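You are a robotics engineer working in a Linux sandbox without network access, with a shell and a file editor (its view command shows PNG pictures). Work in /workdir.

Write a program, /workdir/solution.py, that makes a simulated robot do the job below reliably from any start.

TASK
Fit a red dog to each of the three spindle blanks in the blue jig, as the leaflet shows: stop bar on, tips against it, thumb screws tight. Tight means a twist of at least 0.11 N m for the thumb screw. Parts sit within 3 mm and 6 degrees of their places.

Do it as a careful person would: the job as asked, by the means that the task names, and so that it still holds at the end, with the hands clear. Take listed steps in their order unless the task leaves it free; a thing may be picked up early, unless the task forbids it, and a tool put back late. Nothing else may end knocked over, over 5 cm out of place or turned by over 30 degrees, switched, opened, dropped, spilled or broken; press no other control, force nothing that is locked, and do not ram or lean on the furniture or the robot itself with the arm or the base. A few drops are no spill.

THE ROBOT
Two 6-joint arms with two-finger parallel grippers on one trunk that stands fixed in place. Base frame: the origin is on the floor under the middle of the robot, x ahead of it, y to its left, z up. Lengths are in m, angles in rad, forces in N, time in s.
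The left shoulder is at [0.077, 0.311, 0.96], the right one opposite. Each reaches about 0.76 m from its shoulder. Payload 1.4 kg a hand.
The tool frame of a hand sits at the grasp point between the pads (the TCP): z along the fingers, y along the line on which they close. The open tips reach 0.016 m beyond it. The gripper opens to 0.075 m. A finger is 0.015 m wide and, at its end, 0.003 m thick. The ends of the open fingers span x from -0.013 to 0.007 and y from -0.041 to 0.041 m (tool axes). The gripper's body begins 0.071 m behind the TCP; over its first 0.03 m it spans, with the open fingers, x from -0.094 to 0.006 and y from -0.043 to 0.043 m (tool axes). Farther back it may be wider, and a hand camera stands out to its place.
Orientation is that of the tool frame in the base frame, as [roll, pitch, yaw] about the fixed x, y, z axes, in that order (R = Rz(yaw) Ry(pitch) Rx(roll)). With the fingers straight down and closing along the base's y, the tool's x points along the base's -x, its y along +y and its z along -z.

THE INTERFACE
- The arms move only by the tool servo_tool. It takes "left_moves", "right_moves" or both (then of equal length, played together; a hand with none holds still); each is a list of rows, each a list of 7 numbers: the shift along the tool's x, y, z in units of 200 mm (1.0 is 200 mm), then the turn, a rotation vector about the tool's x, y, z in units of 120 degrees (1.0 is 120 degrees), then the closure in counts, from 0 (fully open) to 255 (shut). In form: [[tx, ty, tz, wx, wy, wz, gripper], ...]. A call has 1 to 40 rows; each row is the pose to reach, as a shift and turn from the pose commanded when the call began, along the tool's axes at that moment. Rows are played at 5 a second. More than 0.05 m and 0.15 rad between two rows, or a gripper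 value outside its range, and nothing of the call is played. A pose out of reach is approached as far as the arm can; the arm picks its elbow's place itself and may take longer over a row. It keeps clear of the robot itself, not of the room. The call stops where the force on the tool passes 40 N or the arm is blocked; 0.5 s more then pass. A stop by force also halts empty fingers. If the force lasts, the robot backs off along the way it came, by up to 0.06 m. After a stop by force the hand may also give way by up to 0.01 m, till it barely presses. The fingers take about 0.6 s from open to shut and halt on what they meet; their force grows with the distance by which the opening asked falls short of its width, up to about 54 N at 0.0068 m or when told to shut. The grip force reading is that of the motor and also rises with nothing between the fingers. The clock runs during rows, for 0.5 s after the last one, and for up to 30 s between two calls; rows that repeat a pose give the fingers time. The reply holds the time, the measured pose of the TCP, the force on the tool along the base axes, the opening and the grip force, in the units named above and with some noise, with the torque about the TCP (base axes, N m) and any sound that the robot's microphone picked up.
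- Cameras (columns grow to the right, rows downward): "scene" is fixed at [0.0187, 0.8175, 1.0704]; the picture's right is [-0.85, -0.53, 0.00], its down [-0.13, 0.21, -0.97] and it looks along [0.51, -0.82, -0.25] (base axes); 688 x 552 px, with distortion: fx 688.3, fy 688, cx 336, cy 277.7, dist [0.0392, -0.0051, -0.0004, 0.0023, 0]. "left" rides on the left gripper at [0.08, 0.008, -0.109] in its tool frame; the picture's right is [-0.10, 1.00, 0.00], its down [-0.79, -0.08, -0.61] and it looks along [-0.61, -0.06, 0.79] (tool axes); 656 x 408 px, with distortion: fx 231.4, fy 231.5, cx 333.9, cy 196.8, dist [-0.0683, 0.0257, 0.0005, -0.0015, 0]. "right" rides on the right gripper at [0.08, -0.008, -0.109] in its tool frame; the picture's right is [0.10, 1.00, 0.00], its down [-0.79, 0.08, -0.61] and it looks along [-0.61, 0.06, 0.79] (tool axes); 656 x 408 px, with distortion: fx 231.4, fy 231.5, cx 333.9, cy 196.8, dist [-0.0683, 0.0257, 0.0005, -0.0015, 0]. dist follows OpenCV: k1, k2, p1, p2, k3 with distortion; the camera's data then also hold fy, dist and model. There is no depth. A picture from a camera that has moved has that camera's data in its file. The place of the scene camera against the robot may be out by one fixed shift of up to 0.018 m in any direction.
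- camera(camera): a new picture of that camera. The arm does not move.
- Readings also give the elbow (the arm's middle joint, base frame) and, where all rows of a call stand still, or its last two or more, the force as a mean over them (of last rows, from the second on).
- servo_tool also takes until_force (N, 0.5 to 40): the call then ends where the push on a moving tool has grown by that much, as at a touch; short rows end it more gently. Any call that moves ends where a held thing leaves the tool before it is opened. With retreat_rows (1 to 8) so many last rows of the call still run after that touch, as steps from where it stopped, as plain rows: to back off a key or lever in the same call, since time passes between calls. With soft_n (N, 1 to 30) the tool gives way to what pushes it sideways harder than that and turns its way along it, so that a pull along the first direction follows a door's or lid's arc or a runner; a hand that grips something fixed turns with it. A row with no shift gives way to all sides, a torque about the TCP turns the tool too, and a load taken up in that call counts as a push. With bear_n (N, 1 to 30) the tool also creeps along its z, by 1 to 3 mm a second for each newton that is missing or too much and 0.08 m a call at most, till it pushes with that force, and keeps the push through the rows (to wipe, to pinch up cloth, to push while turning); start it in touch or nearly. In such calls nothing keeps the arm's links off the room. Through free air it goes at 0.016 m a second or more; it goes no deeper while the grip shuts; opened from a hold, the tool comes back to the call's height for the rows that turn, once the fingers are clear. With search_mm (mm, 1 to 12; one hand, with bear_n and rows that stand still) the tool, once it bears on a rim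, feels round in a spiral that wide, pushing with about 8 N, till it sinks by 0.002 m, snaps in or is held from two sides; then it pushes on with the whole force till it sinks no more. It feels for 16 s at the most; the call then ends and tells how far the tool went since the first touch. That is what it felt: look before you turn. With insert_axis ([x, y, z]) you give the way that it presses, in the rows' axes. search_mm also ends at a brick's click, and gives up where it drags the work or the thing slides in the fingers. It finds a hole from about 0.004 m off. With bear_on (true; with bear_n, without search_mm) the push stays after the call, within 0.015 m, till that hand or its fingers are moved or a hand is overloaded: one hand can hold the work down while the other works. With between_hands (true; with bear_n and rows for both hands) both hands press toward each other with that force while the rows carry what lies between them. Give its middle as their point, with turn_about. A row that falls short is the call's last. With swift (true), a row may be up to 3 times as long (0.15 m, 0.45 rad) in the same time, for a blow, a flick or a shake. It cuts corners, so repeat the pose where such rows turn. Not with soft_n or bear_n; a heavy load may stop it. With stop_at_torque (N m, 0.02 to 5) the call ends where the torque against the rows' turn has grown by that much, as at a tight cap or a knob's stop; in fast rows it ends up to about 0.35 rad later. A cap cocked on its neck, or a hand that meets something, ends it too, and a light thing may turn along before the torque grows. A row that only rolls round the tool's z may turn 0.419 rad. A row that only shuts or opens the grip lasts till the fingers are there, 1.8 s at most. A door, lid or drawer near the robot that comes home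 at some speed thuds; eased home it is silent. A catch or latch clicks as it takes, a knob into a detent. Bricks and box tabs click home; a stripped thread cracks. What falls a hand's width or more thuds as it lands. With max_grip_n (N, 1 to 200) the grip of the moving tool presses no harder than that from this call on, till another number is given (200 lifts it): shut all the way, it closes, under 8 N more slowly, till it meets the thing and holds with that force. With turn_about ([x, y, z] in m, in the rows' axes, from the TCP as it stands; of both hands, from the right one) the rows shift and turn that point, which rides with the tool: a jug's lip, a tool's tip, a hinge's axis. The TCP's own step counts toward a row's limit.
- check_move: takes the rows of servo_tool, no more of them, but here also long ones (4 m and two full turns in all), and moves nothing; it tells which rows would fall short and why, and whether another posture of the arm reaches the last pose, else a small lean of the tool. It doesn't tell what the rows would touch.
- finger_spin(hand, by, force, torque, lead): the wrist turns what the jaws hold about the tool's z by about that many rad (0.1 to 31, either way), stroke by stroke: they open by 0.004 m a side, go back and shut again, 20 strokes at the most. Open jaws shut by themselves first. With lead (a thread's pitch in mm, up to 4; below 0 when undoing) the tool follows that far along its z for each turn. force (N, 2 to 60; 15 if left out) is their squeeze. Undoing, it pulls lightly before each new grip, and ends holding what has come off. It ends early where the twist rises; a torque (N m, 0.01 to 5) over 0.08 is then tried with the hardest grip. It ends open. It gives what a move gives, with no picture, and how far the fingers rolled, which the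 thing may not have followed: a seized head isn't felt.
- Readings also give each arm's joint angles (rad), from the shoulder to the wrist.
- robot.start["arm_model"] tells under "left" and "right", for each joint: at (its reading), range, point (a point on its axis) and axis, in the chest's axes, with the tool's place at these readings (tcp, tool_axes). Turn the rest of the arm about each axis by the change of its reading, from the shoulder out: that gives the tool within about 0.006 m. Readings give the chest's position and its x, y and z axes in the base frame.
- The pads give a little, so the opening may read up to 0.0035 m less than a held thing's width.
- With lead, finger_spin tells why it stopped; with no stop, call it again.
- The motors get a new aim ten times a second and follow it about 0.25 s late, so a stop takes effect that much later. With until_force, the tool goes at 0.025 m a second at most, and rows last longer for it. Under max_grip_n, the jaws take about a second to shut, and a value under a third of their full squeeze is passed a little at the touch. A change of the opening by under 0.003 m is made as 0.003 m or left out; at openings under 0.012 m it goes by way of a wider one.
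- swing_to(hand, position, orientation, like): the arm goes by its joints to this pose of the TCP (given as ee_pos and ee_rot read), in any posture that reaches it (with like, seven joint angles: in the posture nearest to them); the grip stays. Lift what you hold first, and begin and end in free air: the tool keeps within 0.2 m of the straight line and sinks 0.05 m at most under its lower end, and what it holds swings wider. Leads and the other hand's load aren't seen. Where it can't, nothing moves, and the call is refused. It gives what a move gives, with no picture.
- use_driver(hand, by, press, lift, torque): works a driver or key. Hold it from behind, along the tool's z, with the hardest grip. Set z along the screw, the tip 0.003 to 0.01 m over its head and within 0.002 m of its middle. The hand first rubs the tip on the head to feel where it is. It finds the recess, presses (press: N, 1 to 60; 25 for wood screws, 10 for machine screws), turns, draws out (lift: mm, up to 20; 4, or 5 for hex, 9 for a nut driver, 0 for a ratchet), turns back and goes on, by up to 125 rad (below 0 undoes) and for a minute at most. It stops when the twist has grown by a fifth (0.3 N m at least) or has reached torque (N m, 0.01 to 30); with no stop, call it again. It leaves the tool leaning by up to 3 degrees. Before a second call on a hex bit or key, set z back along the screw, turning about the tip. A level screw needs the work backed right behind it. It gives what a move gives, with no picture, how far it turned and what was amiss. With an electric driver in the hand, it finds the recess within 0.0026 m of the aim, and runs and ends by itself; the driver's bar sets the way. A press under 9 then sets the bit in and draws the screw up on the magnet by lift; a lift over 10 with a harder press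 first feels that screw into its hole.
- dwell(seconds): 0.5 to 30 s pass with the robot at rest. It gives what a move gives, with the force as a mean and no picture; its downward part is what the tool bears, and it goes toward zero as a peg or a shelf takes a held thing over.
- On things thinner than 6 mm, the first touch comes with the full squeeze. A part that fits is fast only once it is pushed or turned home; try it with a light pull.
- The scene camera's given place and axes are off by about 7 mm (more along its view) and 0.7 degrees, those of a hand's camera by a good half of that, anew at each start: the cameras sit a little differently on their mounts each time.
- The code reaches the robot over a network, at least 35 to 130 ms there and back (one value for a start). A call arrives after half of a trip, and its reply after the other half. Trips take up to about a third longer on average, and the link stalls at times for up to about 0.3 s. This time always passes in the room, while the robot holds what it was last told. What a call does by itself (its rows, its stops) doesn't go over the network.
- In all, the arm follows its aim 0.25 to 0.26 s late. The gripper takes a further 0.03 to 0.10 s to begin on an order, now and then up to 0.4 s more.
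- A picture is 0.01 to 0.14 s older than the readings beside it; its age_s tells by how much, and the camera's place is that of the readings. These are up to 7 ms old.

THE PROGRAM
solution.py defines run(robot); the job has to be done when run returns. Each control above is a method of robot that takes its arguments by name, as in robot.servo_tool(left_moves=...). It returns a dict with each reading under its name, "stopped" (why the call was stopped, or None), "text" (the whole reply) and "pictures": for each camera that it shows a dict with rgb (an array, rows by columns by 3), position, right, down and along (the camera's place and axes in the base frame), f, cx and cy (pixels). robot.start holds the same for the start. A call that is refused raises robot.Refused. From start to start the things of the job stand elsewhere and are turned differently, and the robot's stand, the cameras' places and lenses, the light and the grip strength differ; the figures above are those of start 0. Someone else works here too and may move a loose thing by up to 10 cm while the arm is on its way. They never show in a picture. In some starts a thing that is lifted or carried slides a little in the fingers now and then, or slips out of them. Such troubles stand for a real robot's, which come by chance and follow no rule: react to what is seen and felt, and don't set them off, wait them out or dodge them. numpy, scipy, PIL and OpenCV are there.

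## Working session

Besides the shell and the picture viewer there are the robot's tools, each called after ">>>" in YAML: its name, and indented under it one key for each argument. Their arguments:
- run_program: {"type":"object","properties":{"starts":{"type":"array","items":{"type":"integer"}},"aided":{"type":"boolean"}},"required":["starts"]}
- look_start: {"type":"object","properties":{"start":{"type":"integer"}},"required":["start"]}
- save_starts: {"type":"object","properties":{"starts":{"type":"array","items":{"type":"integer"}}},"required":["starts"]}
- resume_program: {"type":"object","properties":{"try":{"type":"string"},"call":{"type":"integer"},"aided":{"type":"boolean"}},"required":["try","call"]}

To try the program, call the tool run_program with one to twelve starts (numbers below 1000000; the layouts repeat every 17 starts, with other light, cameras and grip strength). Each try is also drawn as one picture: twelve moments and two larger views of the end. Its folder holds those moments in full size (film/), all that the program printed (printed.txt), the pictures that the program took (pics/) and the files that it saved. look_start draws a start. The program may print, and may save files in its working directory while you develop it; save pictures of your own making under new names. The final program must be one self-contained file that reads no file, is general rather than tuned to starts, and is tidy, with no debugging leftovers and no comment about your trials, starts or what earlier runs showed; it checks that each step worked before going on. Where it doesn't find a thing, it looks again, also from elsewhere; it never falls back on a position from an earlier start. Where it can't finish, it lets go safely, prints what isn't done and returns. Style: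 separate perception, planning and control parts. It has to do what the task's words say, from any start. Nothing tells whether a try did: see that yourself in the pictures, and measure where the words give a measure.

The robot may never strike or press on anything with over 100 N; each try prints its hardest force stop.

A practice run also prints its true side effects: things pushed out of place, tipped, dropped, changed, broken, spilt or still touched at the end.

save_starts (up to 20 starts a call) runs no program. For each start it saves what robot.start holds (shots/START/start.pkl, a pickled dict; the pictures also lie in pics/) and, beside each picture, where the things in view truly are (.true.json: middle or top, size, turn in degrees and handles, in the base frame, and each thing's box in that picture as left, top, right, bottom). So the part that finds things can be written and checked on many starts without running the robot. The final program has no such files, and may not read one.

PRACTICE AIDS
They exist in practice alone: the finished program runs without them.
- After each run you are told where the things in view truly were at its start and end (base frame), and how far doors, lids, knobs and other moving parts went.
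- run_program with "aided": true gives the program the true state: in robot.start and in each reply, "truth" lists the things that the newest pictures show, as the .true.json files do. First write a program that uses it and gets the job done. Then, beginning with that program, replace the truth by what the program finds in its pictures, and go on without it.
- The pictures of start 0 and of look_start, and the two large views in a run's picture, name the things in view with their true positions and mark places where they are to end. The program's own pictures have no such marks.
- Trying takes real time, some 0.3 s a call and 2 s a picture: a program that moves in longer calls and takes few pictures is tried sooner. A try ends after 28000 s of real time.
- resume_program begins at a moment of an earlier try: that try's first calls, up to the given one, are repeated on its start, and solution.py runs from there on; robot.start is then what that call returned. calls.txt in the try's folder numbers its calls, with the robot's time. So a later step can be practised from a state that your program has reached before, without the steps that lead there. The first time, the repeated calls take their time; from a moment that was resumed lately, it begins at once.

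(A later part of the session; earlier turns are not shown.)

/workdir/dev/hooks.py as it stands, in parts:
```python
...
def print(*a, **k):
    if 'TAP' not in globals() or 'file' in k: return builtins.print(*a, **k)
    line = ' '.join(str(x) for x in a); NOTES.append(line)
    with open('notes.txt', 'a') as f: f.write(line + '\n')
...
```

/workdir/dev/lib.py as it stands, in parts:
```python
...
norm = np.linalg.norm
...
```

View /tmp/a.png

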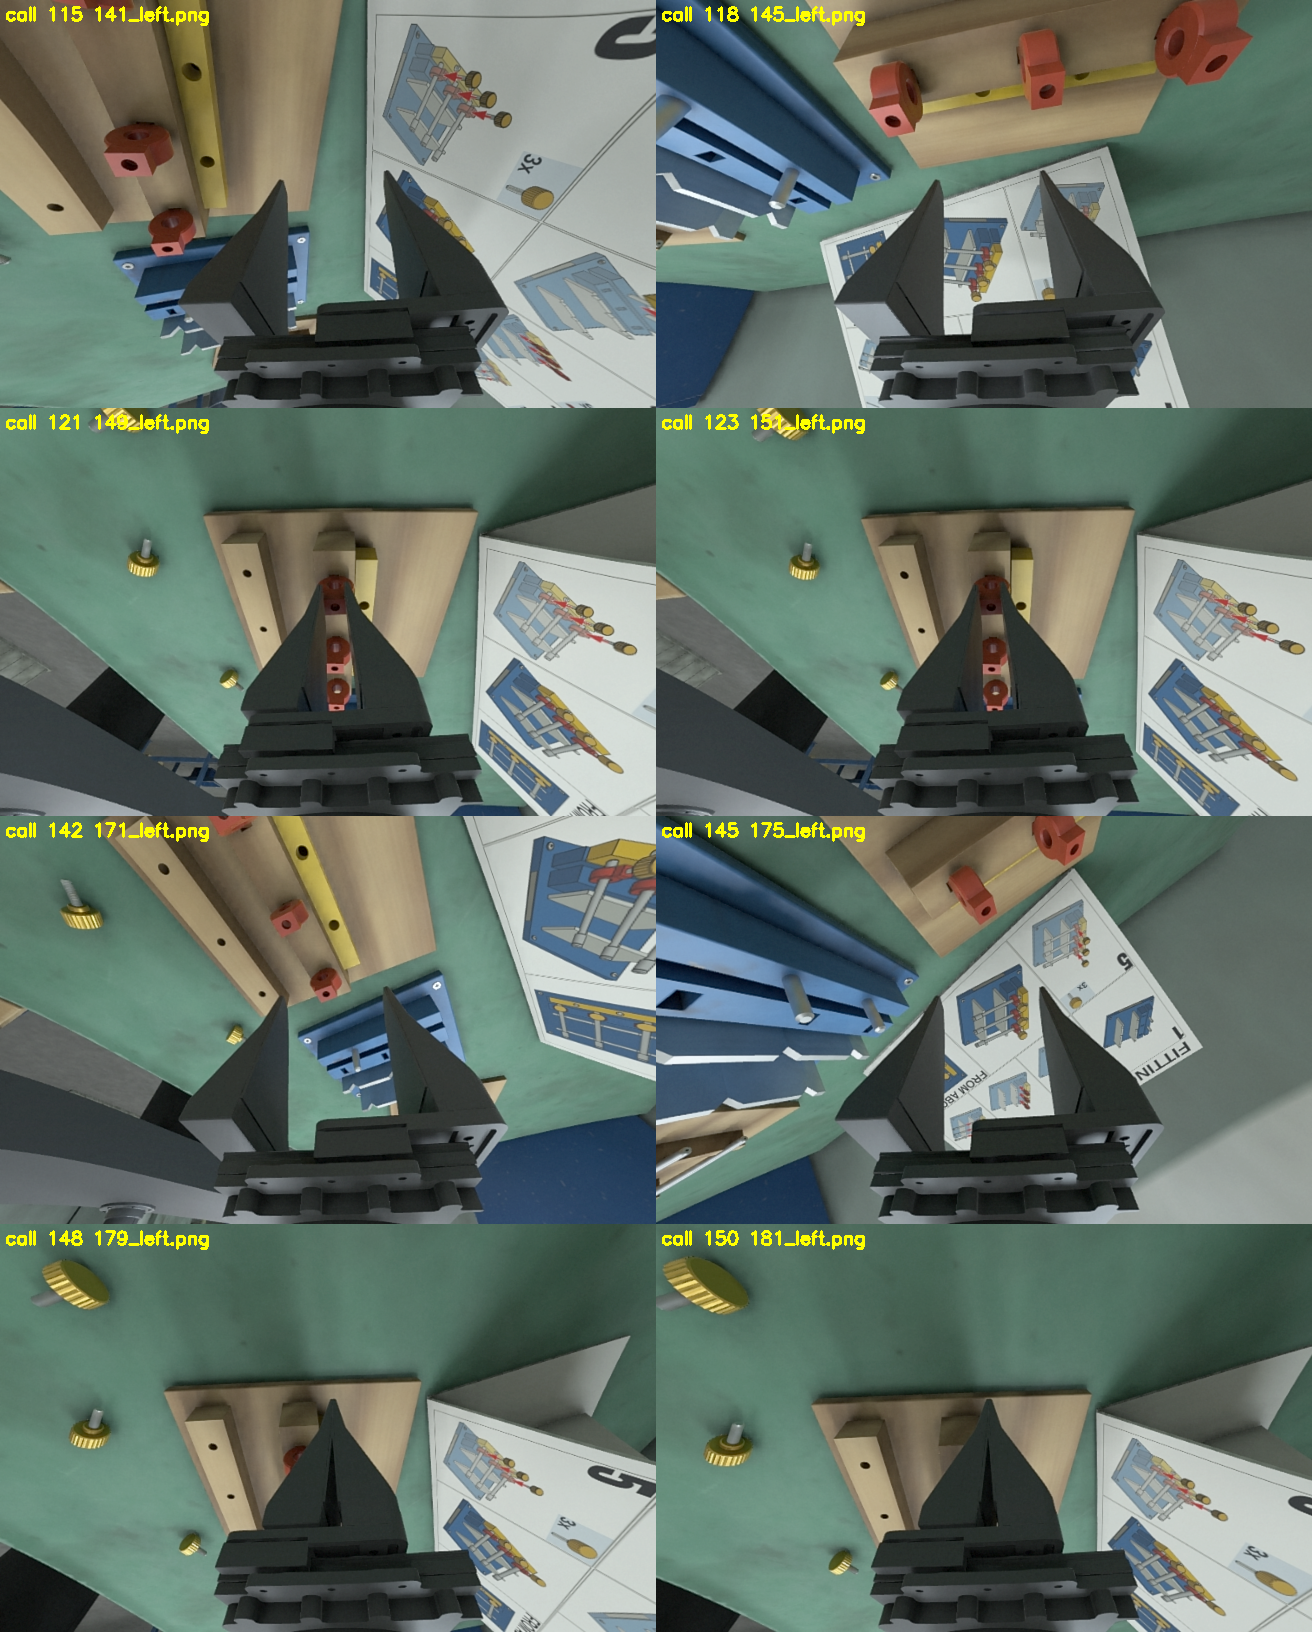

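```bash
cd /workdir; cat src/55_grips.py
```

```text
# ======================================================================================
# Planning: grips and places
# ======================================================================================

@dataclass
class Grips:
    """Ways to hold a part: tool poses in the part's frame, widths, costs and the points held."""
    poses: np.ndarray
    widths: np.ndarray
    costs: np.ndarray
    points: np.ndarray = None


def grips_around(*spots, is_round=False):
    """Grips from all sides at (point, closing axis, width, depths, cost) spots, given in mm.

    A depth tells how far beyond the TCP the point lies; the deeper in the jaws, the better.
    On a round part, grips that differ only by a roll about its z are left out.
    """
    rows = []
    for point, axis, width, depths, cost in spots:
        point = np.array(point) * MM
        frame = shift(point) @ turn(np.cross(Y, axis), 90 * DEG)
        flips = [0] if is_round and not axis[2] else [0, np.pi]
        angles = [0] if is_round and axis[2] else np.arange(0, 360, 6) * DEG
        for depth, flip, angle in itertools.product(depths, flips, angles):
            pad = np.array([min(0.35 * depth - 2, 2), 0, depth]) * MM
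            rows.append((frame @ turn(Y, angle) @ turn(Z, flip) @ shift(-pad), width * MM,
                         cost + 0.008 * (depth ** 2 - min(depths) ** 2), point))
    return Grips(*map(np.array, zip(*rows)))


SCREW_TIP = HEAD_HEIGHT / 2 - SCREW_LENGTH
GRIPS = {
    'bar': grips_around(*[((0, y, 0), axis, width, (6, 10, 15), abs(y) / 30)
                          for y in (0, 15, -15, 35, -35) for axis, width in ((X, 16), (Z, 22))]),
    'dog': grips_around(((0, 0, 2), X, 11.8, (3, 5, 7, 10, 13), 0),
                        ((0, 0, 0), Y, 24.2, (6, 9, 12), 2), ((0, 0, 13), Y, 14.1, (9, 12), 1.5)),
    'blank': grips_around(*[((0, 0, z), Y, 8, (5, 8, 11, 13), abs(z) / 50)
                            for z in (-40, -25, -13, -10, -7, -4, -1, 15, 32)],
                          ((0, 0, 59), Y, 11.6, (7, 11), 1.5), is_round=True),
    'screw': grips_around(((0, 0, 0), Y, 2 * HEAD_RADIUS, (5, 7, 9, 11, 13), 0),
                          *[((0, 0, z), Y, 5, (10, 13), 2) for z in (-17, -23)],
                          ((0, 0, -12), Y, 10.4, (8, 11, 13), 2),
                          ((0, 0, -11.8), Z, SCREW_LENGTH, (9, 12), 3),
                          ((0, 0, -2.2), Z, COLLAR_END, [20.5], 4), is_round=True)}

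# The turns after which a part looks and fits the same.
ROLLS = turn(Z, np.arange(0, 360, 6) * DEG)
SYMMETRIES = {'bar': turn(np.array([0 * X, X, Y, Z]), np.pi), 'dog': ROLLS[::30],
              'blank': ROLLS, 'screw': ROLLS}

# A part that the jaws meet askew comes square with them as they shut: turns that it may take.
SKEWS = {'bar': grid([0], (-25, -17, -9, 0, 9, 17, 25), np.arange(-48, 49, 12)) * DEG,
         'dog': grid([0], [-12, 0, 12], [-20, -10, 0, 10, 20]) * DEG,
         'blank': np.zeros((1, 3)), 'screw': np.zeros((1, 3))}


def hand_samples():
    """Points on the shut hand, densest at the tips, and their travel per metre of opening."""
    points = skin_of(hand_things(np.eye(4), 0))
    spread = skin_of(hand_things(np.eye(4), 1)) - points
    spacing = np.select([points[:, 2] > -0.012, points[:, 2] > -0.04], [0.003, 0.007], 0.014)
    cells = np.c_[(points / spacing[:, None]).round(), spread[:, 1], spacing]
    corners = ConvexHull(points + 0.02 * spread).vertices
    kept = np.union1d(np.unique(cells, axis=0, return_index=True)[1], corners)
    return points[kept], spread[kept]


HAND_POINTS, HAND_SPREAD = hand_samples()
HAND_ALLOWANCE = 0.04 * np.maximum(norm(HAND_POINTS, axis=1) - 0.02, 0)
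HAND_CORNERS = ConvexHull(HAND_POINTS + 0.02 * HAND_SPREAD).vertices
GRAZING, LEAST_ROOM, AMPLE_ROOM = -1.5 * MM, 1.0 * MM, 4 * MM
SIDE_ROOM = 4.5 * MM  # between an open jaw and the part
TOUCH = 0.6 * MM  # by which a fingertip may come down onto what lies under the part
HOVER = 0.03  # from a part to where the hand begins its way to it


def hand_rooms(tools, gaps, obstacles):
    """The clearance of a hand at each of some tool poses, with an opening for each."""
    local = HAND_POINTS + gaps[:, None, None] * HAND_SPREAD
    points = carry_all(tools, local) + TOUCH * Z
    rooms = distances(points.reshape(-1, 3), obstacles, 0.015).reshape(len(tools), -1)
    return (rooms - HAND_ALLOWANCE).min(1)


def way_out(tools):
    """The direction nearest to straight up in which open jaws can leave a part."""
    closing = tools[..., :3, 1]
    return unit(Z - closing * closing[..., 2:])


def posture_costs(chain, tools):
    """What speaks against tool poses: infinite where the arm cannot take them over the table."""
    if len(tools) > 200:
        return np.concatenate([posture_costs(chain, half) for half in np.array_split(tools, 2)])
    lowest = (tools[..., 2, :3] @ (HAND_POINTS + 0.02 * HAND_SPREAD)[HAND_CORNERS].T).min(-1)
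    usable = (tools[..., 2, 2] < -0.35) & (lowest + tools[..., 2, 3] > TABLE_TOP)
    room = np.full(usable.shape, -1.0)
    room[usable] = chain.room(chain.joints(tools[usable]))
    flatness = 1 + tools[..., 2, 2]
    costs = 4 * np.maximum(0.35 - room, 0) + 0.6 * flatness + 8 * np.maximum(flatness - 0.47, 0)
    return np.where(room > JOINT_MARGIN / 2, costs, np.inf)


def roomiest(paths, gaps, costs, obstacles, needed=LEAST_ROOM):
    """Of some paths of an open hand, with their costs, the best one and its cost with clearance."""
    best, least = None, np.inf
    order = np.argsort(costs)[:min(np.isfinite(costs).sum(), 24)]
    for batch in np.array_split(order, [2, 8]):
        batch = batch[costs[batch] < least]
        rooms = np.full(len(batch), AMPLE_ROOM)
        for stage in range(paths.shape[1]):
            fit = rooms > needed
            if fit.any():
                rooms[fit] = np.minimum(rooms[fit], hand_rooms(
                    paths[batch[fit], stage], gaps[batch[fit]], obstacles))
        for k, room in zip(batch, rooms):
            total = costs[k] + 2 * ((AMPLE_ROOM - room) / (3 * MM)) ** 2 + 6 * (room < LEAST_ROOM)
            if room > needed and total < least:
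                best, least = k, total
    return best, least


def with_ways_out(tools):
    """Each tool pose, and poses on the way out from it."""
    steps = np.array([0, 0.3, 0.6, 1])[:, None] * HOVER * way_out(tools)[:, None]
    return shift(steps) @ tools[:, None]


class Options:
    """For each grip a lower bound of its cost, which becomes exact when its best way is sought."""

    def __init__(self, costs):
        self.costs, self.bounds, self.ways = costs, costs.min(1), {}

    def best(self, number):
        """The best way for a grip, or None if it has none."""
        if number not in self.ways:
            self.ways[number], self.bounds[number] = self.find_best(number)
        return self.ways[number]


class Pickups(Options):
    """The ways in which an arm can take up a part, unlike some that were tried in vain."""

    def __init__(self, chain, part, obstacles, tried=()):
        self.chain, self.part, self.obstacles = chain, part, obstacles
        self.grips, skews = GRIPS[part.kind], SKEWS[part.kind]
        pivots = shift(self.grips.points)[:, None]
        turns = ROLLS if part.kind in ROUND else turn(skews)
        self.tools = part.pose @ pivots @ turns @ (inv(pivots) @ self.grips.poses[:, None])
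        slope = np.abs(self.tools[..., 2, 1])
        self.askew = (np.where(slope < 0.72, 1.5 * slope ** 2, np.inf)
                      + 6 * np.sum(skews ** 2, axis=1) + 2 * norm(skews, axis=1))
        for tool in tried:
            unlike = norm((self.tools[..., :3, 1:] - tool[:3, 1:]) * [1.2, 1.2, 30], axis=(-2, -1))
            self.askew += 1.5 * np.exp(-(unlike / 0.7) ** 2)
        super().__init__(posture_costs(chain, self.tools) + self.askew)

    def find_best(self, number):
        """Tool pose and opening of the best way to take a grip, and the cost."""
        usable = np.isfinite(self.costs[number])
        tools = self.tools[number, usable]
        local = carry(self.part.pose, SKINS[self.part.kind][0]) - tools[:, None, :3, 3]
        x, y, z = np.moveaxis(local @ tools[:, :3, :3], -1, 0)
        between = (z < 0.017) & (x < 0.008) & (x > 0.9 * z - 0.021)
        low, high = np.where(between, y, 1).min(1), np.where(between, y, -1).max(1)
        tools, widths = tools @ shift((low + high)[:, None] / 2 * Y), high - low
        fouled = np.any((z < -0.055) & (x < 0.015), axis=1) | (widths < 0)
        if len(SKEWS[self.part.kind]) == 1:
            fouled |= np.abs(widths - self.grips.widths[number]) > MM
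        costs = posture_costs(self.chain, np.array([tools, shift(0.05 * Z) @ tools])).max(0)
        costs = np.where(fouled, np.inf, costs + self.askew[number, usable])
        tools, gaps = np.r_[tools, tools], np.r_[widths + 2 * SIDE_ROOM, widths + SIDE_ROOM]
        costs = np.where(gaps < WIDE_OPEN, np.r_[costs, costs + 1], np.inf)
        k, cost = roomiest(with_ways_out(tools), gaps, costs, self.obstacles, GRAZING)
        return None if k is None else (tools[k], gaps[k]), cost


@dataclass
class Place:
    """Where a part is to go: its poses on the way in, from hovering to home.

    The part may be let go as much as drop above its home. It counts as being there within
    the leeway: an angle, a distance across its own z and one along it.
    """
    kind: str
    way: np.ndarray
    grip_costs: object = None
    drop: float = 0.0
    leeway: tuple = (4 * DEG, 1.8 * MM, 1.8 * MM)

    @property
    def pose(self):
        return self.way[-1]

    def home(self, pose):
        """Of the home poses that the part's symmetry makes alike, the one nearest to a pose."""
        if self.kind in ROUND:
            local = inv(self.pose) @ pose
            roll = np.arctan2(local[1, 0] - local[0, 1], local[0, 0] + local[1, 1])
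            return self.pose @ turn(Z, roll)
        homes = self.pose @ SYMMETRIES[self.kind]
        return homes[np.argmin(norm(twist_between(homes, pose)[:, :3], axis=1))]

    def holds(self, part):
        """Whether a part is in this place, within the leeway."""
        error = twist_between(np.eye(4), inv(self.home(part.pose)) @ part.pose)
        return all(norm(piece) < most for piece, most in zip(np.split(error, [3, 5]), self.leeway))


class Deliveries(Options):
    """The ways in which an arm can bring a part to a place, for each of some grips."""

    def __init__(self, chain, place, grips, obstacles, may_drop=False):
        self.place, self.grips, self.obstacles = place, grips, obstacles
        self.drop = place.drop if may_drop else 0.0
        self.alike = place.way @ SYMMETRIES[place.kind][:, None]
        tools = shift([0 * Z, self.drop * Z]) @ self.alike[:, [0, -1]] @ grips.poses[:, None, None]
        holding = place.grip_costs(grips) if place.grip_costs else 0
        super().__init__(posture_costs(chain, tools).max(-1) + np.reshape(holding, (-1, 1)))

    def find_best(self, number):
        """The part's poses on the best way in with a grip, and the cost."""
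        tools = self.alike @ self.grips.poses[number]
        releases = shift(self.drop * Z) @ tools[:, -1]
        paths = np.concatenate([with_ways_out(releases), tools[:, :-1]], 1)
        gaps = np.full(len(tools), self.grips.widths[number] + SIDE_ROOM)
        k, cost = roomiest(paths, gaps, self.costs[number], self.obstacles)
        return None if k is None else self.alike[k], cost


@dataclass
class Transfer:
    """How to take a part: tool pose, opening, the expected hold, and where it is to go."""
    tool: np.ndarray
    opening: float
    grip: np.ndarray
    width: float
    place: Place
    cost: float


def best_transfer(pickups, deliveries, limit=np.inf):
    """The best grip that both takes a part up and brings it to a place, if there is one."""
    grips, best = pickups.grips, None

    def cost(number=slice(None)):
        return grips.costs[number] + pickups.bounds[number] + deliveries.bounds[number]

    for number in np.argsort(cost())[:300]:
        if cost(number) >= limit:
            break
        deliveries.best(number)
        if cost(number) < limit and pickups.best(number) and cost(number) < limit:
            best = Transfer(*pickups.best(number), grips.poses[number], grips.widths[number],
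                            deliveries.place, cost(number))
            limit = best.cost - 0.1
    return best


# How a part may be set down to be taken anew: as it is let go, as it comes to rest, and the cost.
RESTS = {'bar': [(0 * X, 0 * X, 0), (90 * DEG * X, 90 * DEG * X, 4)],
         'dog': [(90 * DEG * Y, 90 * DEG * Y, 0), (DOG_ON_EDGE * X, DOG_ON_EDGE * X, 0.5)],
         'blank': [(89 * DEG * Y, 89 * DEG * Y, 0)],
         'screw': [(70 * DEG * Y, 70 * DEG * Y, 0), (90 * DEG * Y, 90 * DEG * Y, 1),
                   (112 * DEG * Y, 90 * DEG * Y, 3)]}
REGRIP_COST = 3.0


def free_spots(chain, part, obstacles):
    """Two spots on the table, within easy reach, with room for a part and a hand."""
    spots = grid(np.arange(0.34, 0.6, 0.02), np.arange(-0.54, 0.55, 0.02), [TABLE_TOP + 0.008])
    room = distances(spots, [thing for thing in obstacles if thing is not FURNITURE], 0.15)
    costs = (20 * np.abs(norm((spots - chain.base[:3, 3])[:, :2], axis=1) - 0.36)
             + 40 * np.maximum(part.shape.size + 0.06 - room, 0)
             + 2 * norm(spots - part.middle, axis=1))
    costs[room < part.shape.size + 0.015] = np.inf
    first = spots[costs.argmin()]
    costs[norm(spots - first, axis=1) < 0.1] = np.inf
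    return first, spots[costs.argmin()]


def on_table(kind, spot, attitude):
    """The pose of a part that touches the table at a spot."""
    lowest = carry(attitude, SKINS[kind][0])[:, 2].min()
    return shift([*spot[:2], TABLE_TOP - lowest]) @ attitude


def rests(chain, part, obstacles):
    """Poses in which a part may be let go, the poses in which it then lies, and the costs."""
    for notch in free_notches(obstacles) if part.kind == 'blank' else ():
        yield notch, notch, -1
    for spot, yaw, (*attitudes, cost) in itertools.product(
            free_spots(chain, part, obstacles), np.arange(0, 360, 45) * DEG, RESTS[part.kind]):
        yield *(on_table(part.kind, spot, turn(Z, yaw) @ turn(spin)) for spin in attitudes), cost


def staging_places(chains, part, deliveries, obstacles, limit=np.inf):
    """Places from which a part can be taken anew, with their costs, the best first."""
    places = []
    for chain, onward in zip(chains, deliveries):
        if np.isfinite(onward.bounds.min()):
            for let_go, at_rest, cost in rests(chain, part, obstacles):
                pickups = Pickups(chain, part.at(at_rest), obstacles)
                second = best_transfer(pickups, onward, limit - cost)
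                places.append((cost + REGRIP_COST + (second.cost if second else 3 * REGRIP_COST),
                               Place(part.kind, lowering(let_go, 30), drop=6 * MM)))
    return sorted(places, key=lambda entry: entry[0])


def upright_releases(chain, load, obstacles):
    """Places at which an upright hand can let its load go just above the table, however it lies."""
    reach = skin_of([load] + hand_things(np.eye(4), 0))[:, 2].max() + 3 * MM
    yaws = np.arange(0, 360, 60) * DEG
    for spot, yaw in itertools.product(free_spots(chain, load, obstacles), yaws):
        tool = shift([*spot[:2], TABLE_TOP + reach]) @ turn(Z, yaw) @ FINGERS_DOWN
        yield Place(load.kind, lowering(tool @ load.pose, 30))


def plan_transfer(chains, part, place, obstacles, tried):
    """The arm and the transfer that bring a part to a place, or to a spot for a better grip."""
    grips, best, limit = GRIPS[part.kind], (None, None), np.inf
    pickups = [Pickups(chain, part, obstacles, tried) for chain in chains]
    deliveries = [Deliveries(chain, place, grips, obstacles) for chain in chains]
    for k in range(len(chains)):
        transfer = best_transfer(pickups[k], deliveries[k], limit)
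        if transfer:
            best, limit = (k, transfer), transfer.cost
    if limit < REGRIP_COST + 3:
        return best
    for cost, aside in staging_places(chains, part, deliveries, obstacles, limit):
        for k, chain in enumerate(chains):
            if cost + 1 < limit and np.isfinite(pickups[k].bounds.min()):
                ways_aside = Deliveries(chain, aside, grips, obstacles)
                first = best_transfer(pickups[k], ways_aside, limit - cost)
                if first:
                    best, limit = (k, first), first.cost + cost - 0.3
    return best


FINGERTIP = np.array([2, 0, 15]) * MM
RAKE_STROKE, RAKE_COST = 0.06, 7.0


def dragged(part, spot, stroke):
    """A part as it lies after a spot of it was dragged over the table."""
    lever = (spot - part.middle) * [1, 1, 0]
    spin = np.cross(lever, stroke) / (lever @ lever + (part.shape.size / 2) ** 2)
    return part.at(shift(stroke) @ swivel(part.pose, spot, spin))


def awkwardness(chain, part, things):
    """How far out or hemmed in a part lies; infinite if it is inside a thing or off the table."""
    skin = skin_of([part])
    room = distances(skin + 2 * MM * Z, things, 0.03).min()
    if room < GRAZING or not in_work_area(part.middle):
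        return np.inf
    reach = norm((skin - chain.base[:3, 3])[:, :2], axis=1).min()
    return 40 * max(abs(reach - 0.4) - 0.1, 0) + 40 * (0.03 - room)


def rake_strokes(chain, part, obstacles):
    """Fingertip places behind a part or on its edge, the strokes from there, and the costs."""
    skin, things = skin_of([part]), [thing for thing in obstacles if thing is not FURNITURE]
    at_present = awkwardness(chain, part, things)
    spots = part.middle + np.outer((0, -0.6, 0.6), part.shape.size * part.lengthwise)
    for spot, ahead in itertools.product(spots, ROLLS[::5, :3, 0]):
        section = skin[np.abs((skin - spot) @ np.cross(Z, ahead)) < 4 * MM]
        edge = np.r_[(spot + ((section - spot) @ ahead).min() * ahead)[:2], section[:, 2].max()]
        stages = [awkwardness(chain, dragged(part, edge, share * RAKE_STROKE * ahead), things)
                  for share in (0.25, 0.5, 0.75, 1)]
        if np.isfinite(stages).all() and stages[-1] < at_present:
            cost = 2 * max(3 + stages[-1] - at_present, 0) + 30 * norm(edge - spot)
            for doubt, (beyond, below) in enumerate(((14, 10), (7, 5), (0, 0), (-7, 0))):
                yield edge - (beyond * ahead + below * Z) * MM, RAKE_STROKE * ahead, cost + doubt


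def plan_rake(chain, part, obstacles):
    """The first and the last tool pose in which shut fingertips drag a part, and the cost."""
    bearing, tilt, roll = grid((-30, 0, 30), np.arange(0, 66, 8), np.arange(0, 360, 30)).T * DEG
    hands = (turn(Z, heading(part.middle - chain.base[:3, 3]) + bearing) @ turn(Y, -tilt)
             @ turn(Z, roll) @ FINGERS_DOWN @ shift(-FINGERTIP))
    best, least = None, np.inf
    for tip, stroke, cost in sorted(rake_strokes(chain, part, obstacles), key=lambda way: way[2]):
        if cost < least:
            paths = shift([tip, tip + HOVER * Z, tip + stroke / 2, tip + stroke]) @ hands[:, None]
            costs = cost + posture_costs(chain, paths).max(1)
            k, total = roomiest(paths, np.zeros(len(paths)), costs, obstacles)
            if total < least:
                best, least = paths[k, [0, -1]], total
    return best, least


def lowering(pose, *heights):
    """A way straight down to a pose, by way of some heights (mm) above it."""
    return shift(np.array(heights + (0,))[:, None] * MM * Z) @ pose


def bar_place(jig):
    """Over both pins, down on their block."""
    home = jig.pose @ shift(np.array([0, PIN_Y, PIN_BLOCK_TOP + 11]) * MM) @ turn(Z, 90 * DEG)
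    return Place('bar', lowering(home, 48, 35), drop=8 * MM)


def dog_place(jig, slot):
    """Tail down in a slot, with the bore in line with the notches."""
    home = jig.pose @ shift(np.array([slot, 0, BORE_HEIGHT]) * MM) @ turn(Z, 90 * DEG)
    return Place('dog', lowering(home, 54, 41), drop=12 * MM)


def blank_pose(jig, slot, short):
    """The pose of a blank whose tip is some mm short of the bar."""
    middle = np.array([slot, PIN_Y - 8 - BLANK_LENGTH / 2 - short, BLANK_HEIGHT]) * MM
    return jig.pose @ shift(middle) @ turn(X, 90 * DEG)


def blank_place(jig, slot):
    """In the notches and through the dog; the last of the way is left to a push."""

    def between_plates(grips):
        """A grip between the notched plates, if possible."""
        return np.where(np.abs(grips.poses[:, 2, 3] - 0.01) < 0.03, 0, 2)

    way = np.r_[lowering(blank_pose(jig, slot, 31), 25), [blank_pose(jig, slot, 7)]]
    return Place('blank', way, between_plates, leeway=(3 * DEG, 2.5 * MM, 11 * MM))


def plan_push(chain, home, obstacles):
    """Tool poses that bring shut fingertips from behind to the collar of a blank, and the cost."""
    ahead = -home[:3, 2]
    sideways, forward, face, twist = grid(np.arange(-45, 46, 15), (-12, 0, 12),
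                                          (-90, 0, 90), (-15, 0, 15)).T
    upright = (turn(Z, heading(ahead)) @ turn(X, sideways * DEG) @ turn(Y, forward * DEG)
               @ turn(X, np.pi))
    contact = np.where(face[:, None] == 0, (7, 0, 7), np.outer(-face / 90, 5 * Y) + (-2, 0, 7)) * MM
    tools = (shift(carry(home, BLANK_LENGTH / 2 * MM * Z)) @ upright @ turn(Z, (face + twist) * DEG)
             @ shift(-contact))
    paths = shift([HOVER * Z - 0.026 * ahead, -0.026 * ahead, -0.006 * ahead]) @ tools[:, None]
    costs = posture_costs(chain, paths).max(1) + (np.abs(forward) + np.abs(twist)) / 50
    k, cost = roomiest(paths, np.zeros(len(paths)), costs, obstacles + [Thing('blank', home)])
    return None if k is None else [*paths[k, :2], tools[k]], cost


# Depths (mm) of a screw's tip in its dog: where the thread takes, and where it meets the blank.
SCREW_START, SCREW_END = 7.0, 13.1


def screw_pose(dog, depth):
    """The pose of a screw whose tip is some mm below the top of a dog."""
    return dog.pose @ shift((DOG_TOP - SCREW_TIP - depth) * MM * Z)


def screw_depth(dog, pose):
    """How many mm below the top of a dog the tip of a screw is."""
    return DOG_TOP - carry(inv(dog.pose) @ pose, SCREW_TIP * MM * Z)[2] / MM


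def screw_place(dog):
    """Standing in the threaded hole of a dog, not yet turned."""
    def on_head(grips):
        """A grip on the head, and if possible one in which the head does not hide the shank."""
        hidden = angle_between(carry_all(grips.poses, CAMERA_SEAT[None] * MM)[:, 0], Z) < 24 * DEG
        across_head = np.abs(grips.widths - 2 * HEAD_RADIUS * MM) < 3.5 * MM
        return np.where(across_head, 1.5 * hidden, np.inf)

    return Place('screw', lowering(screw_pose(dog, SCREW_START), 28, 8), on_head,
                 leeway=(9 * DEG, 3.5 * MM, 8 * MM))


TURNING_GAP = 2 * (HEAD_RADIUS * MM + SIDE_ROOM)
LONGEST_STROKE = 24  # in steps of ROLLS


def plan_strokes(chain, dog, obstacles):
    """Tool poses, in a screw's frame, of the best clockwise stroke on its head, and the merit."""
    best, most = None, 0.0
    ends = np.array([screw_pose(dog, depth) for depth in (SCREW_START - 15, SCREW_END + 2)])
    for tilt in np.arange(-48, 49, 8) * DEG:
        grips = ROLLS[::-1] @ turn(Y, np.pi + tilt) @ shift(np.array([0, 0, -8]) * MM)
        tools = ends[:, None] @ grips
        costs = posture_costs(chain, tools).max(0)
        free = costs < 1.0
        if free.any():
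            gaps = np.full(free.sum(), TURNING_GAP)
            free[free] = hand_rooms(tools[1, free], gaps, obstacles) > AMPLE_ROOM
        for first in np.nonzero(free)[0]:
            run = (first + np.arange(LONGEST_STROKE + 1)) % len(grips)
            run = run[np.cumprod(free[run]) > 0]
            merit = (len(run) - 1) * (1 - 0.5 * costs[run].mean()) * (1 - 0.3 * abs(tilt))
            if merit > most:
                best, most = grips[run], merit
    return best, most
```

```bash
cd /workdir; cat > /tmp/d3.py <<'EOF'
import glob,re,numpy as np
for f in sorted(glob.glob('runs/03[3-5]*/notes.txt')+glob.glob('runs/042*/notes.txt')):
    L=open(f).read().split('\n'); sv={}; surveyed=False; out=[]; seen=set()
    for l in L:
        if 'finding_the_things' in l: surveyed=True
        m=re.match(r'#(\d+) adopt (\w+) (\S+) (\d+) \[(.*?)\] rpy \[(.*?)\]',l)
        if m and float(m[3])>0.55:
            p=np.array(m[5].split(),float); k=m[2]
            if not surveyed: sv.setdefault(k,[]).append((p,m[6]))
            elif k not in seen and k in sv:
                seen.add(k); q=min(sv[k],key=lambda q:np.linalg.norm(q[0]-p))
                if np.linalg.norm(q[0]-p)>12: out.append('%s %s->%s (%s -> %s)'%(k,q[0],p,q[1],m[6]))
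    print(f.split('/')[1],out)
EOF
python3 /tmp/d3.py; cat runs/042_start51/moves.txt | head -30
```

```text
034_start10 []
034_start4 []
034_start6 []
034_start7 []
034_start8 []
034_start9 []
035_start11 []
035_start13 []
035_start19 []
035_start24 []
035_start25 []
035_start27 []
035_start29 []
035_start31 []
035_start32 []
035_start33 []
042_start40 []
042_start41 []
042_start42 []
042_start44 []
042_start45 []
042_start46 []
042_start47 []
042_start48 []
042_start49 []
042_start51 ['bar [589.4 283.3 761.1]->[540.3 290.1 759. ] ( 0.1 -0.3 -3.2 -> -179.1    1.7   -4.1)']
3 0 0.035 0.0 0 0.3185172293499894 0.6405145333608844 1.0426812544139066 1.2960590490906716 1.4170286221251125 -0.5415493101699931 0.0035258031751962404 -0.0005563618794905967 0.005345988191451045 -0.011751307296144375 0.005034396010621167 0.0058742794920267905 0.0 0.0 0.0 0.0 0.0 0.0 1.0 1.0 -1.0 -1.0 -1.0 1.0 0.0012311347059475453 -0.0013490760327078133 -0.001094936014884862
7 0 0.035 0.0 0 1.0070138304110214 0.648603888200907 1.4141838720171054 0.6462103787475213 2.4666290333955647 0.8746849851726439 0.0010056018837740766 -0.0025338699068518933 0.00974790167010342 -0.0010275046685652711 -0.004680377944376257 0.003215041101090499 0.0 0.0 0.0 0.0 0.0 0.0 1.0 -1.0 1.0 -1.0 1.0 1.0 -0.001919245639562639 0.0008790114513417824 -0.002205982290909847
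11 0 0.035 0.0 0 -0.37973397990737806 0.9876774383575491 0.8414486870273211 1.2937601046550267 0.940025503474861 -1.1781854111852348 -0.0046501897926353175 0.0011657558462514483 -0.0021710009007165354 0.006388090490398124 0.0065706646132790425 -0.0039846206657430105 0.0 0.0 0.0 0.0 0.0 0.0 -1.0 1.0 -1.0 1.0 -1.0 -1.0 -0.0018047584396383431 0.002859187092212556 -0.0003950163856321076
14 0 0.035 0.0 0 0.6970527604235592 1.0015603469084087 0.7955922188790843 1.2608338203036087 1.6896147213789792 -1.8393738036351626 0.002797043186579251 0.0028663156911306054 -0.009096543797728507 -0.005529795428064865 -0.002458747734967792 0.0038039559262355027 0.0 0.0 0.0 0.0 0.0 0.0 1.0 -1.0 -1.0 -1.0 1.0 -1.0 0.0011939287072130211 -0.0034191134628641894 0.0011750321753174475
17 0 0.035 0.0 0 0.7767679925200506 0.9515300188439106 1.0031225793510572 0.911543577842902 2.2482331682800836 0.8746377989237432 -0.0009291778817276386 0.00391064212962422 -0.00026214323493700675 0.001289337687886083 -0.005019339602868378 -0.0006781538587520286 0.0 0.0 0.0 0.0 0.0 0.0 1.0 -1.0 1.0 -1.0 1.0 1.0 -0.0005781544484578238 0.0002691101624751613 -0.002301321095962483
20 0 0.035 0.0 0 0.545347817599842 0.7046828178212502 1.3581939035991408 0.7288148404381491 1.493867182989134 -0.7854163777077866 0.0005839772167554047 0.004977134276889172 -0.001109294266332883 -0.0056167573964613915 -0.0019874423911319106 -0.0008088912105441715 0.0 0.0 0.0 0.0 0.0 0.0 -1.0 -1.0 1.0 -1.0 -1.0 -1.0 0.0007759559651253634 -0.0011331331109112053 -0.0017161957529336913
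23 0 0.035 0.0 0 0.28028004068451134 0.8504394356827704 1.1268211988264663 0.8229231713230103 1.8542107258919005 -1.2589944684298306 -9.97856209096204e-05 -0.004121690318834248 0.0034777842631372735 0.0008230027559202879 -0.003231063204590656 -0.0017678717343101447 0.0 0.0 0.0 0.0 0.0 0.0 -1.0 1.0 -1.0 1.0 1.0 -1.0 -0.0006852424412212565 -0.00023039185591511302 0.0007154321014437581
26 0 0.035 0.0 0 -0.12037299812744731 0.5767642098458516 1.4951429267293854 1.164547979585542 1.5840973160020444 -1.421663159497886 0.002567818490774726 -0.002190677200633706 0.0031875958436107243 0.01017901469089666 0.003914314717887057 -0.00021280395797829144 0.0 0.0 0.0 0.0 0.0 0.0 -1.0 -1.0 1.0 1.0 -1.0 -1.0 -0.003016934785115555 -0.0006818792318941669 0.0005081466275964619
29 0 0.035 0.0 0 0.5602251920330363 0.5636969389219846 1.5037079344050603 1.1582855115705115 1.5212391459962944 -0.7437600315683911 0.0020117609779646273 0.003164970943904555 -0.005188183321793494 -0.0007216092245991845 0.0008554574029604467 0.005359368404277087 0.0 0.0 0.0 0.0 0.0 0.0 1.0 -1.0 1.0 -1.0 -1.0 1.0 0.0007709295919588466 -0.0013587491991041978 -4.009433549989616e-05
32 0 0.035 0.0 0 -0.5132768769511014 0.06175386762473056 1.7159312524637709 1.389514946117877 1.5813784945663198 -0.5131413773142081 0.0014890200778991947 -0.0058074703501514585 0.00445586744733073 0.0009586943007735549 0.002558308055738312 0.0023066888941161157 0.0 0.0 0.0 0.0 0.0 0.0 -1.0 -1.0 1.0 1.0 1.0 1.0 -0.0012734515738319074 -0.0007406507769347481 0.00043649220532082644
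35 1 0.035 0.0 0 0.20720048128053514 0.6376174158351856 1.0895686766652142 1.24900421474573 1.2480534385734205 0.35950397017513935 0.0008781046415523297 0.002286502458688 0.001122214623785034 -0.006601961723109451 -0.0017337846292062586 -0.005166311783014077 0.0 0.0 0.0 0.0 0.0 0.0 1.0 1.0 -1.0 -1.0 -1.0 1.0 0.0010630140722811543 0.0006675475486578875 -0.0011598848828919817
39 1 0.035 0.0 0 0.869767588329311 0.8617781000102767 0.870642331504259 1.3327944183873288 2.155285584203593 1.8962421132633596 0.00031490890528462767 0.004070054805617285 -0.0054164863112629025 0.008367830941525156 -0.0031481965251409783 0.0018495376839777755 0.0 0.0 0.0 0.0 0.0 0.0 1.0 1.0 -1.0 1.0 1.0 1.0 -0.0010283737869060672 -0.0002424125607461275 -0.0008853879566966816
43 1 0.035 0.0 0 -0.26838157948042995 0.5229996879368437 1.4499159179460908 1.0486873474036598 1.119881483683623 -0.8890848598347573 -0.0010442898915358767 -0.0015203992731388505 0.00715728305482255 -0.00676093210941664 -0.0015190303387433435 -0.002129915954036554 0.0 0.0 0.0 0.0 0.0 0.0 -1.0 -1.0 1.0 -1.0 -1.0 -1.0 -0.00021983371323619494 -0.00015766274706280337 -0.0011617720596588388
46 1 0.035 0.0 0 0.8872229383967766 0.8754648848709088 1.2608507420125337 0.7481584108931645 1.9916879009471318 -1.767987192580169 0.0026224912777899068 -0.005420929859290435 0.0073011146638255475 -0.008971720816967732 -0.003318823719755448 0.0034512918586151464 0.0 0.0 0.0 0.0 0.0 0.0 1.0 1.0 -1.0 -1.0 1.0 -1.0 -0.0010545207795191747 0.0015659539248872312 0.0006894847735916532
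49 1 0.035 0.0 0 0.50618967624951 0.8616607173180941 1.1054136672192216 0.7915761686654994 1.1232655085234082 -1.2633935936994805 0.0005633270188900585 -0.0017635435328173799 0.00647868977859134 -0.002837183268266541 0.004054836014424801 -0.002955512182461373 0.0 0.0 0.0 0.0 0.0 0.0 -1.0 -1.0 -1.0 1.0 -1.0 1.0 -0.0004443734701519153 -0.0007277705634487069 -0.0010790669702240852
52 1 0.035 0.0 0 0.7234750428417851 0.5360567710005032 1.9144024918077927 -0.16851198561484093 1.9010825601647676 0.7754587344200538 -0.0011164528180416244 0.002466468970889979 -0.00011414914067442439 0.0011944053930253717 -0.001360143633576394 -0.002458730391573849 0.0 0.0 0.0 0.0 0.0 0.0 1.0 -1.0 1.0 -1.0 1.0 1.0 -6.31828295443726e-05 -0.0006522192868700372 -0.001450244502885778
55 1 0.035 0.0 0 -0.01708081043397892 0.7581018989750922 1.1476705398709401 1.0294249717241875 1.4669416539916762 1.7544812198588664 0.0005864482643749627 -0.00019368208898828954 0.008589298639444909 -0.003875023562515789 0.00032853754758388476 -0.0016088451338065468 0.0 0.0 0.0 0.0 0.0 0.0 -1.0 1.0 -1.0 1.0 -1.0 1.0 -0.0013147901331004297 0.000287995758587678 -0.002387982943408362
58 1 0.035 0.0 0 -0.4710048762082719 0.48741868847646375 1.6232737172393703 1.1700914923419812 1.438692513911838 1.1924836714380658 0.0006936803453925222 -0.0011512669877332127 0.0035612905617807833 0.003945532841809651 0.0033704267628387186 0.00320783423771287 0.0 0.0 0.0 0.0 0.0 0.0 -1.0 -1.0 1.0 1.0 -1.0 -1.0 -0.001750918805816959 0.0006118040691469595 -0.00038739435209900197
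61 1 0.035 0.0 0 0.4019790466493027 0.4443721817204803 1.6465692143124464 1.0798910706626668 1.5350636536794704 0.9896882011106979 0.0011811693691232694 -0.0014496112652240267 0.004971158822418831 -0.005505284991041304 -2.78470095604888e-05 0.0018479981918250177 0.0 0.0 0.0 0.0 0.0 0.0 1.0 -1.0 1.0 -1.0 1.0 -1.0 -0.0002548480874222103 0.0003814789357936277 -0.0007548732549879089
64 1 0.035 0.0 0 -0.5106373082095548 0.05623758941656398 1.7124102778704389 1.3929738362305732 1.584999043412918 -0.5104950676035404 -8.282199340792218e-06 -0.00937129894146354 0.005585887215740604 0.003633653049745611 -0.001811545674559767 -0.0013830697139319836 0.0 0.0 0.0 0.0 0.0 0.0 -1.0 -1.0 1.0 1.0 1.0 -1.0 -0.0020402139653521445 0.0014080551334185176 0.0009861133698683133
66 0 0.035 0.0 0 0.05458430656484418 1.1301335621052706 0.7681612665775873 0.8404023643470482 1.6763966484271833 0.06918972629395237 0.0013748910553965238 -0.0013035620053001296 0.016046051975679654 -0.012705545942641838 -0.0012454349289854338 -0.0034512518797782804 0.0 0.0 0.0 0.0 0.0 0.0 1.0 1.0 -1.0 -1.0 1.0 1.0 -0.0009300776849472392 -0.0007658714880132145 -0.0035312087349418375
69 0 0.035 0.0 0 0.10341139067844961 0.9792828216309335 0.9945516343383918 0.8599957346057581 2.0511181854132214 1.942745350406128 -0.001828581487767919 0.00428092632408239 0.002265907078365048 0.006894511627403177 -0.004956353853899476 -0.005455457177219847 0.0 0.0 0.0 0.0 0.0 0.0 1.0 -1.0 1.0 1.0 1.0 1.0 -0.002756328541772546 0.0004535894387268091 -0.004091923023611499
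72 0 0.035 0.0 0 -0.027046078708188724 0.9904919671534624 1.0654452264345458 1.1101316076157182 1.5688541690516022 -1.620991287778885 0.00022014297778007869 -0.005745344892131965 0.019723122892763456 -0.004342770764552029 0.0023145511812132646 0.0023278534611159696 0.0 0.12 0.0 -0.1200000000000001 0.0 0.0 -1.0 1.0 1.0 -1.0 -1.0 -1.0 -0.0040752830940690155 0.00017868316193370148 -0.0020965665670239497
75 0 0.006 0.0 0 -0.024994906147648592 1.0090117568309553 1.1102135591515014 1.0356820166915743 1.5716209678676498 -1.6150667901034093 0.000733964985227948 -0.024080564031184748 -0.016091885662967043 0.11041525865199686 0.012266016166600613 0.00568327509409805 0.004689643349626939 0.02318061096189261 0.028236260350486875 -0.12776783997057017 0.004194654307646761 0.006331310258314238 1.0 1.0 1.0 -1.0 1.0 1.0 -0.017918913934276248 0.001292738668825455 0.01599443854734428
77 0 0.006 0.0 0 -0.02753277329618471 1.023496943063956 1.1388821213140987 0.9845334706009159 1.5672869570432586 -1.6156010924597175 0.003807839238828832 -0.05060255551339399 -0.016596757515045413 0.1356377130582369 0.0167723416001897 0.007295003656672794 -0.0032718321337640646 0.038565750264185406 0.04476044782556432 -0.1615638047426553 -0.016600026990991834 -0.0062175774504062975 -1.0 1.0 1.0 -1.0 -1.0 -1.0 -0.018981270275601037 0.0006404425990297336 0.028294671655960446
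79 0 0.006 0.0 0 -0.02753277329618475 1.023496943063956 1.1388821213140987 0.9845334706009159 1.5672869570432586 -1.6156010924597175 0.0037025832367999223 -0.05203802122578527 -0.014494133181309099 0.13389330895606633 0.01767296565621357 0.007117153975572554 -0.007423178451088076 0.059467957807619376 0.014915569812174123 -0.14354715928307238 -0.021873236140185437 -0.010842401608832875 -1.0 1.0 1.0 -1.0 -1.0 -1.0 -0.018986796272277173 0.0008393762261607041 0.028468712987999467
81 0 0.006 0.0 0 -0.02753277329618471 1.023496943063956 1.1388821213140985 0.9845334706009163 1.5672869570432586 -1.6156010924597175 0.004311899622404875 -0.050968864144854575 -0.016709469932876253 0.13607007029575136 0.018806310379719582 0.009752052497184804 -0.006588554319672143 0.05865161625654469 0.01640719361856946 -0.14330548950225985 -0.021822101927130966 -0.011956925412844432 -1.0 1.0 1.0 -1.0 -1.0 -1.0 -0.019075990120066777 0.0007468299255745658 0.028589606963665526
83 0 0.006 0.0 0 -0.02753277329618471 1.023496943063956 1.1388821213140987 0.9845334706009155 1.5672869570432586 -1.6156010924597175 0.004746334023296481 -0.050588270274733116 -0.018615500020598086 0.13736268001834828 0.02074127233540235 0.00813555008179323 -0.00664124027257899 0.05929781811620527 0.017235555386022172 -0.14550314039941936 -0.02382827605995086 -0.010011774482159508 -1.0 1.0 1.0 -1.0 -1.0 -1.0 -0.018767949993706123 0.0008737109411089405 0.028961523175975667
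85 0 0.006 0.0 0 -0.02753277329618475 1.023496943063956 1.1388821213140987 0.9845334706009159 1.5672869570432586 -1.6156010924597175 0.004436470585515259 -0.05191557747381337 -0.015871530457545857 0.13397686584970647 0.021607977520520683 0.009698709663981786 -0.005275909754622218 0.05735904403963488 0.018856604596981574 -0.1471909188106888 -0.024002853099494237 -0.01075557805707894 -1.0 1.0 1.0 -1.0 -1.0 -1.0 -0.01868174066559214 0.0011656751420158762 0.028921934428198903
87 0 0.006 0.0 0 -0.02753277329618468 1.023496943063956 1.1388821213140985 0.9845334706009163 1.5672869570432586 -1.6156010924597175 0.00443647058551519 -0.05203525812604137 -0.016055487905419108 0.13428066858308463 0.021607977520520683 0.009698709663981786 -0.006924542341677064 0.060194708522001594 0.013915891074768982 -0.1429802944124814 -0.02583231102698824 -0.011248560340261227 -1.0 1.0 1.0 -1.0 -1.0 -1.0 -0.018679858555438522 0.0011664183640702763 0.029021603010350505
```

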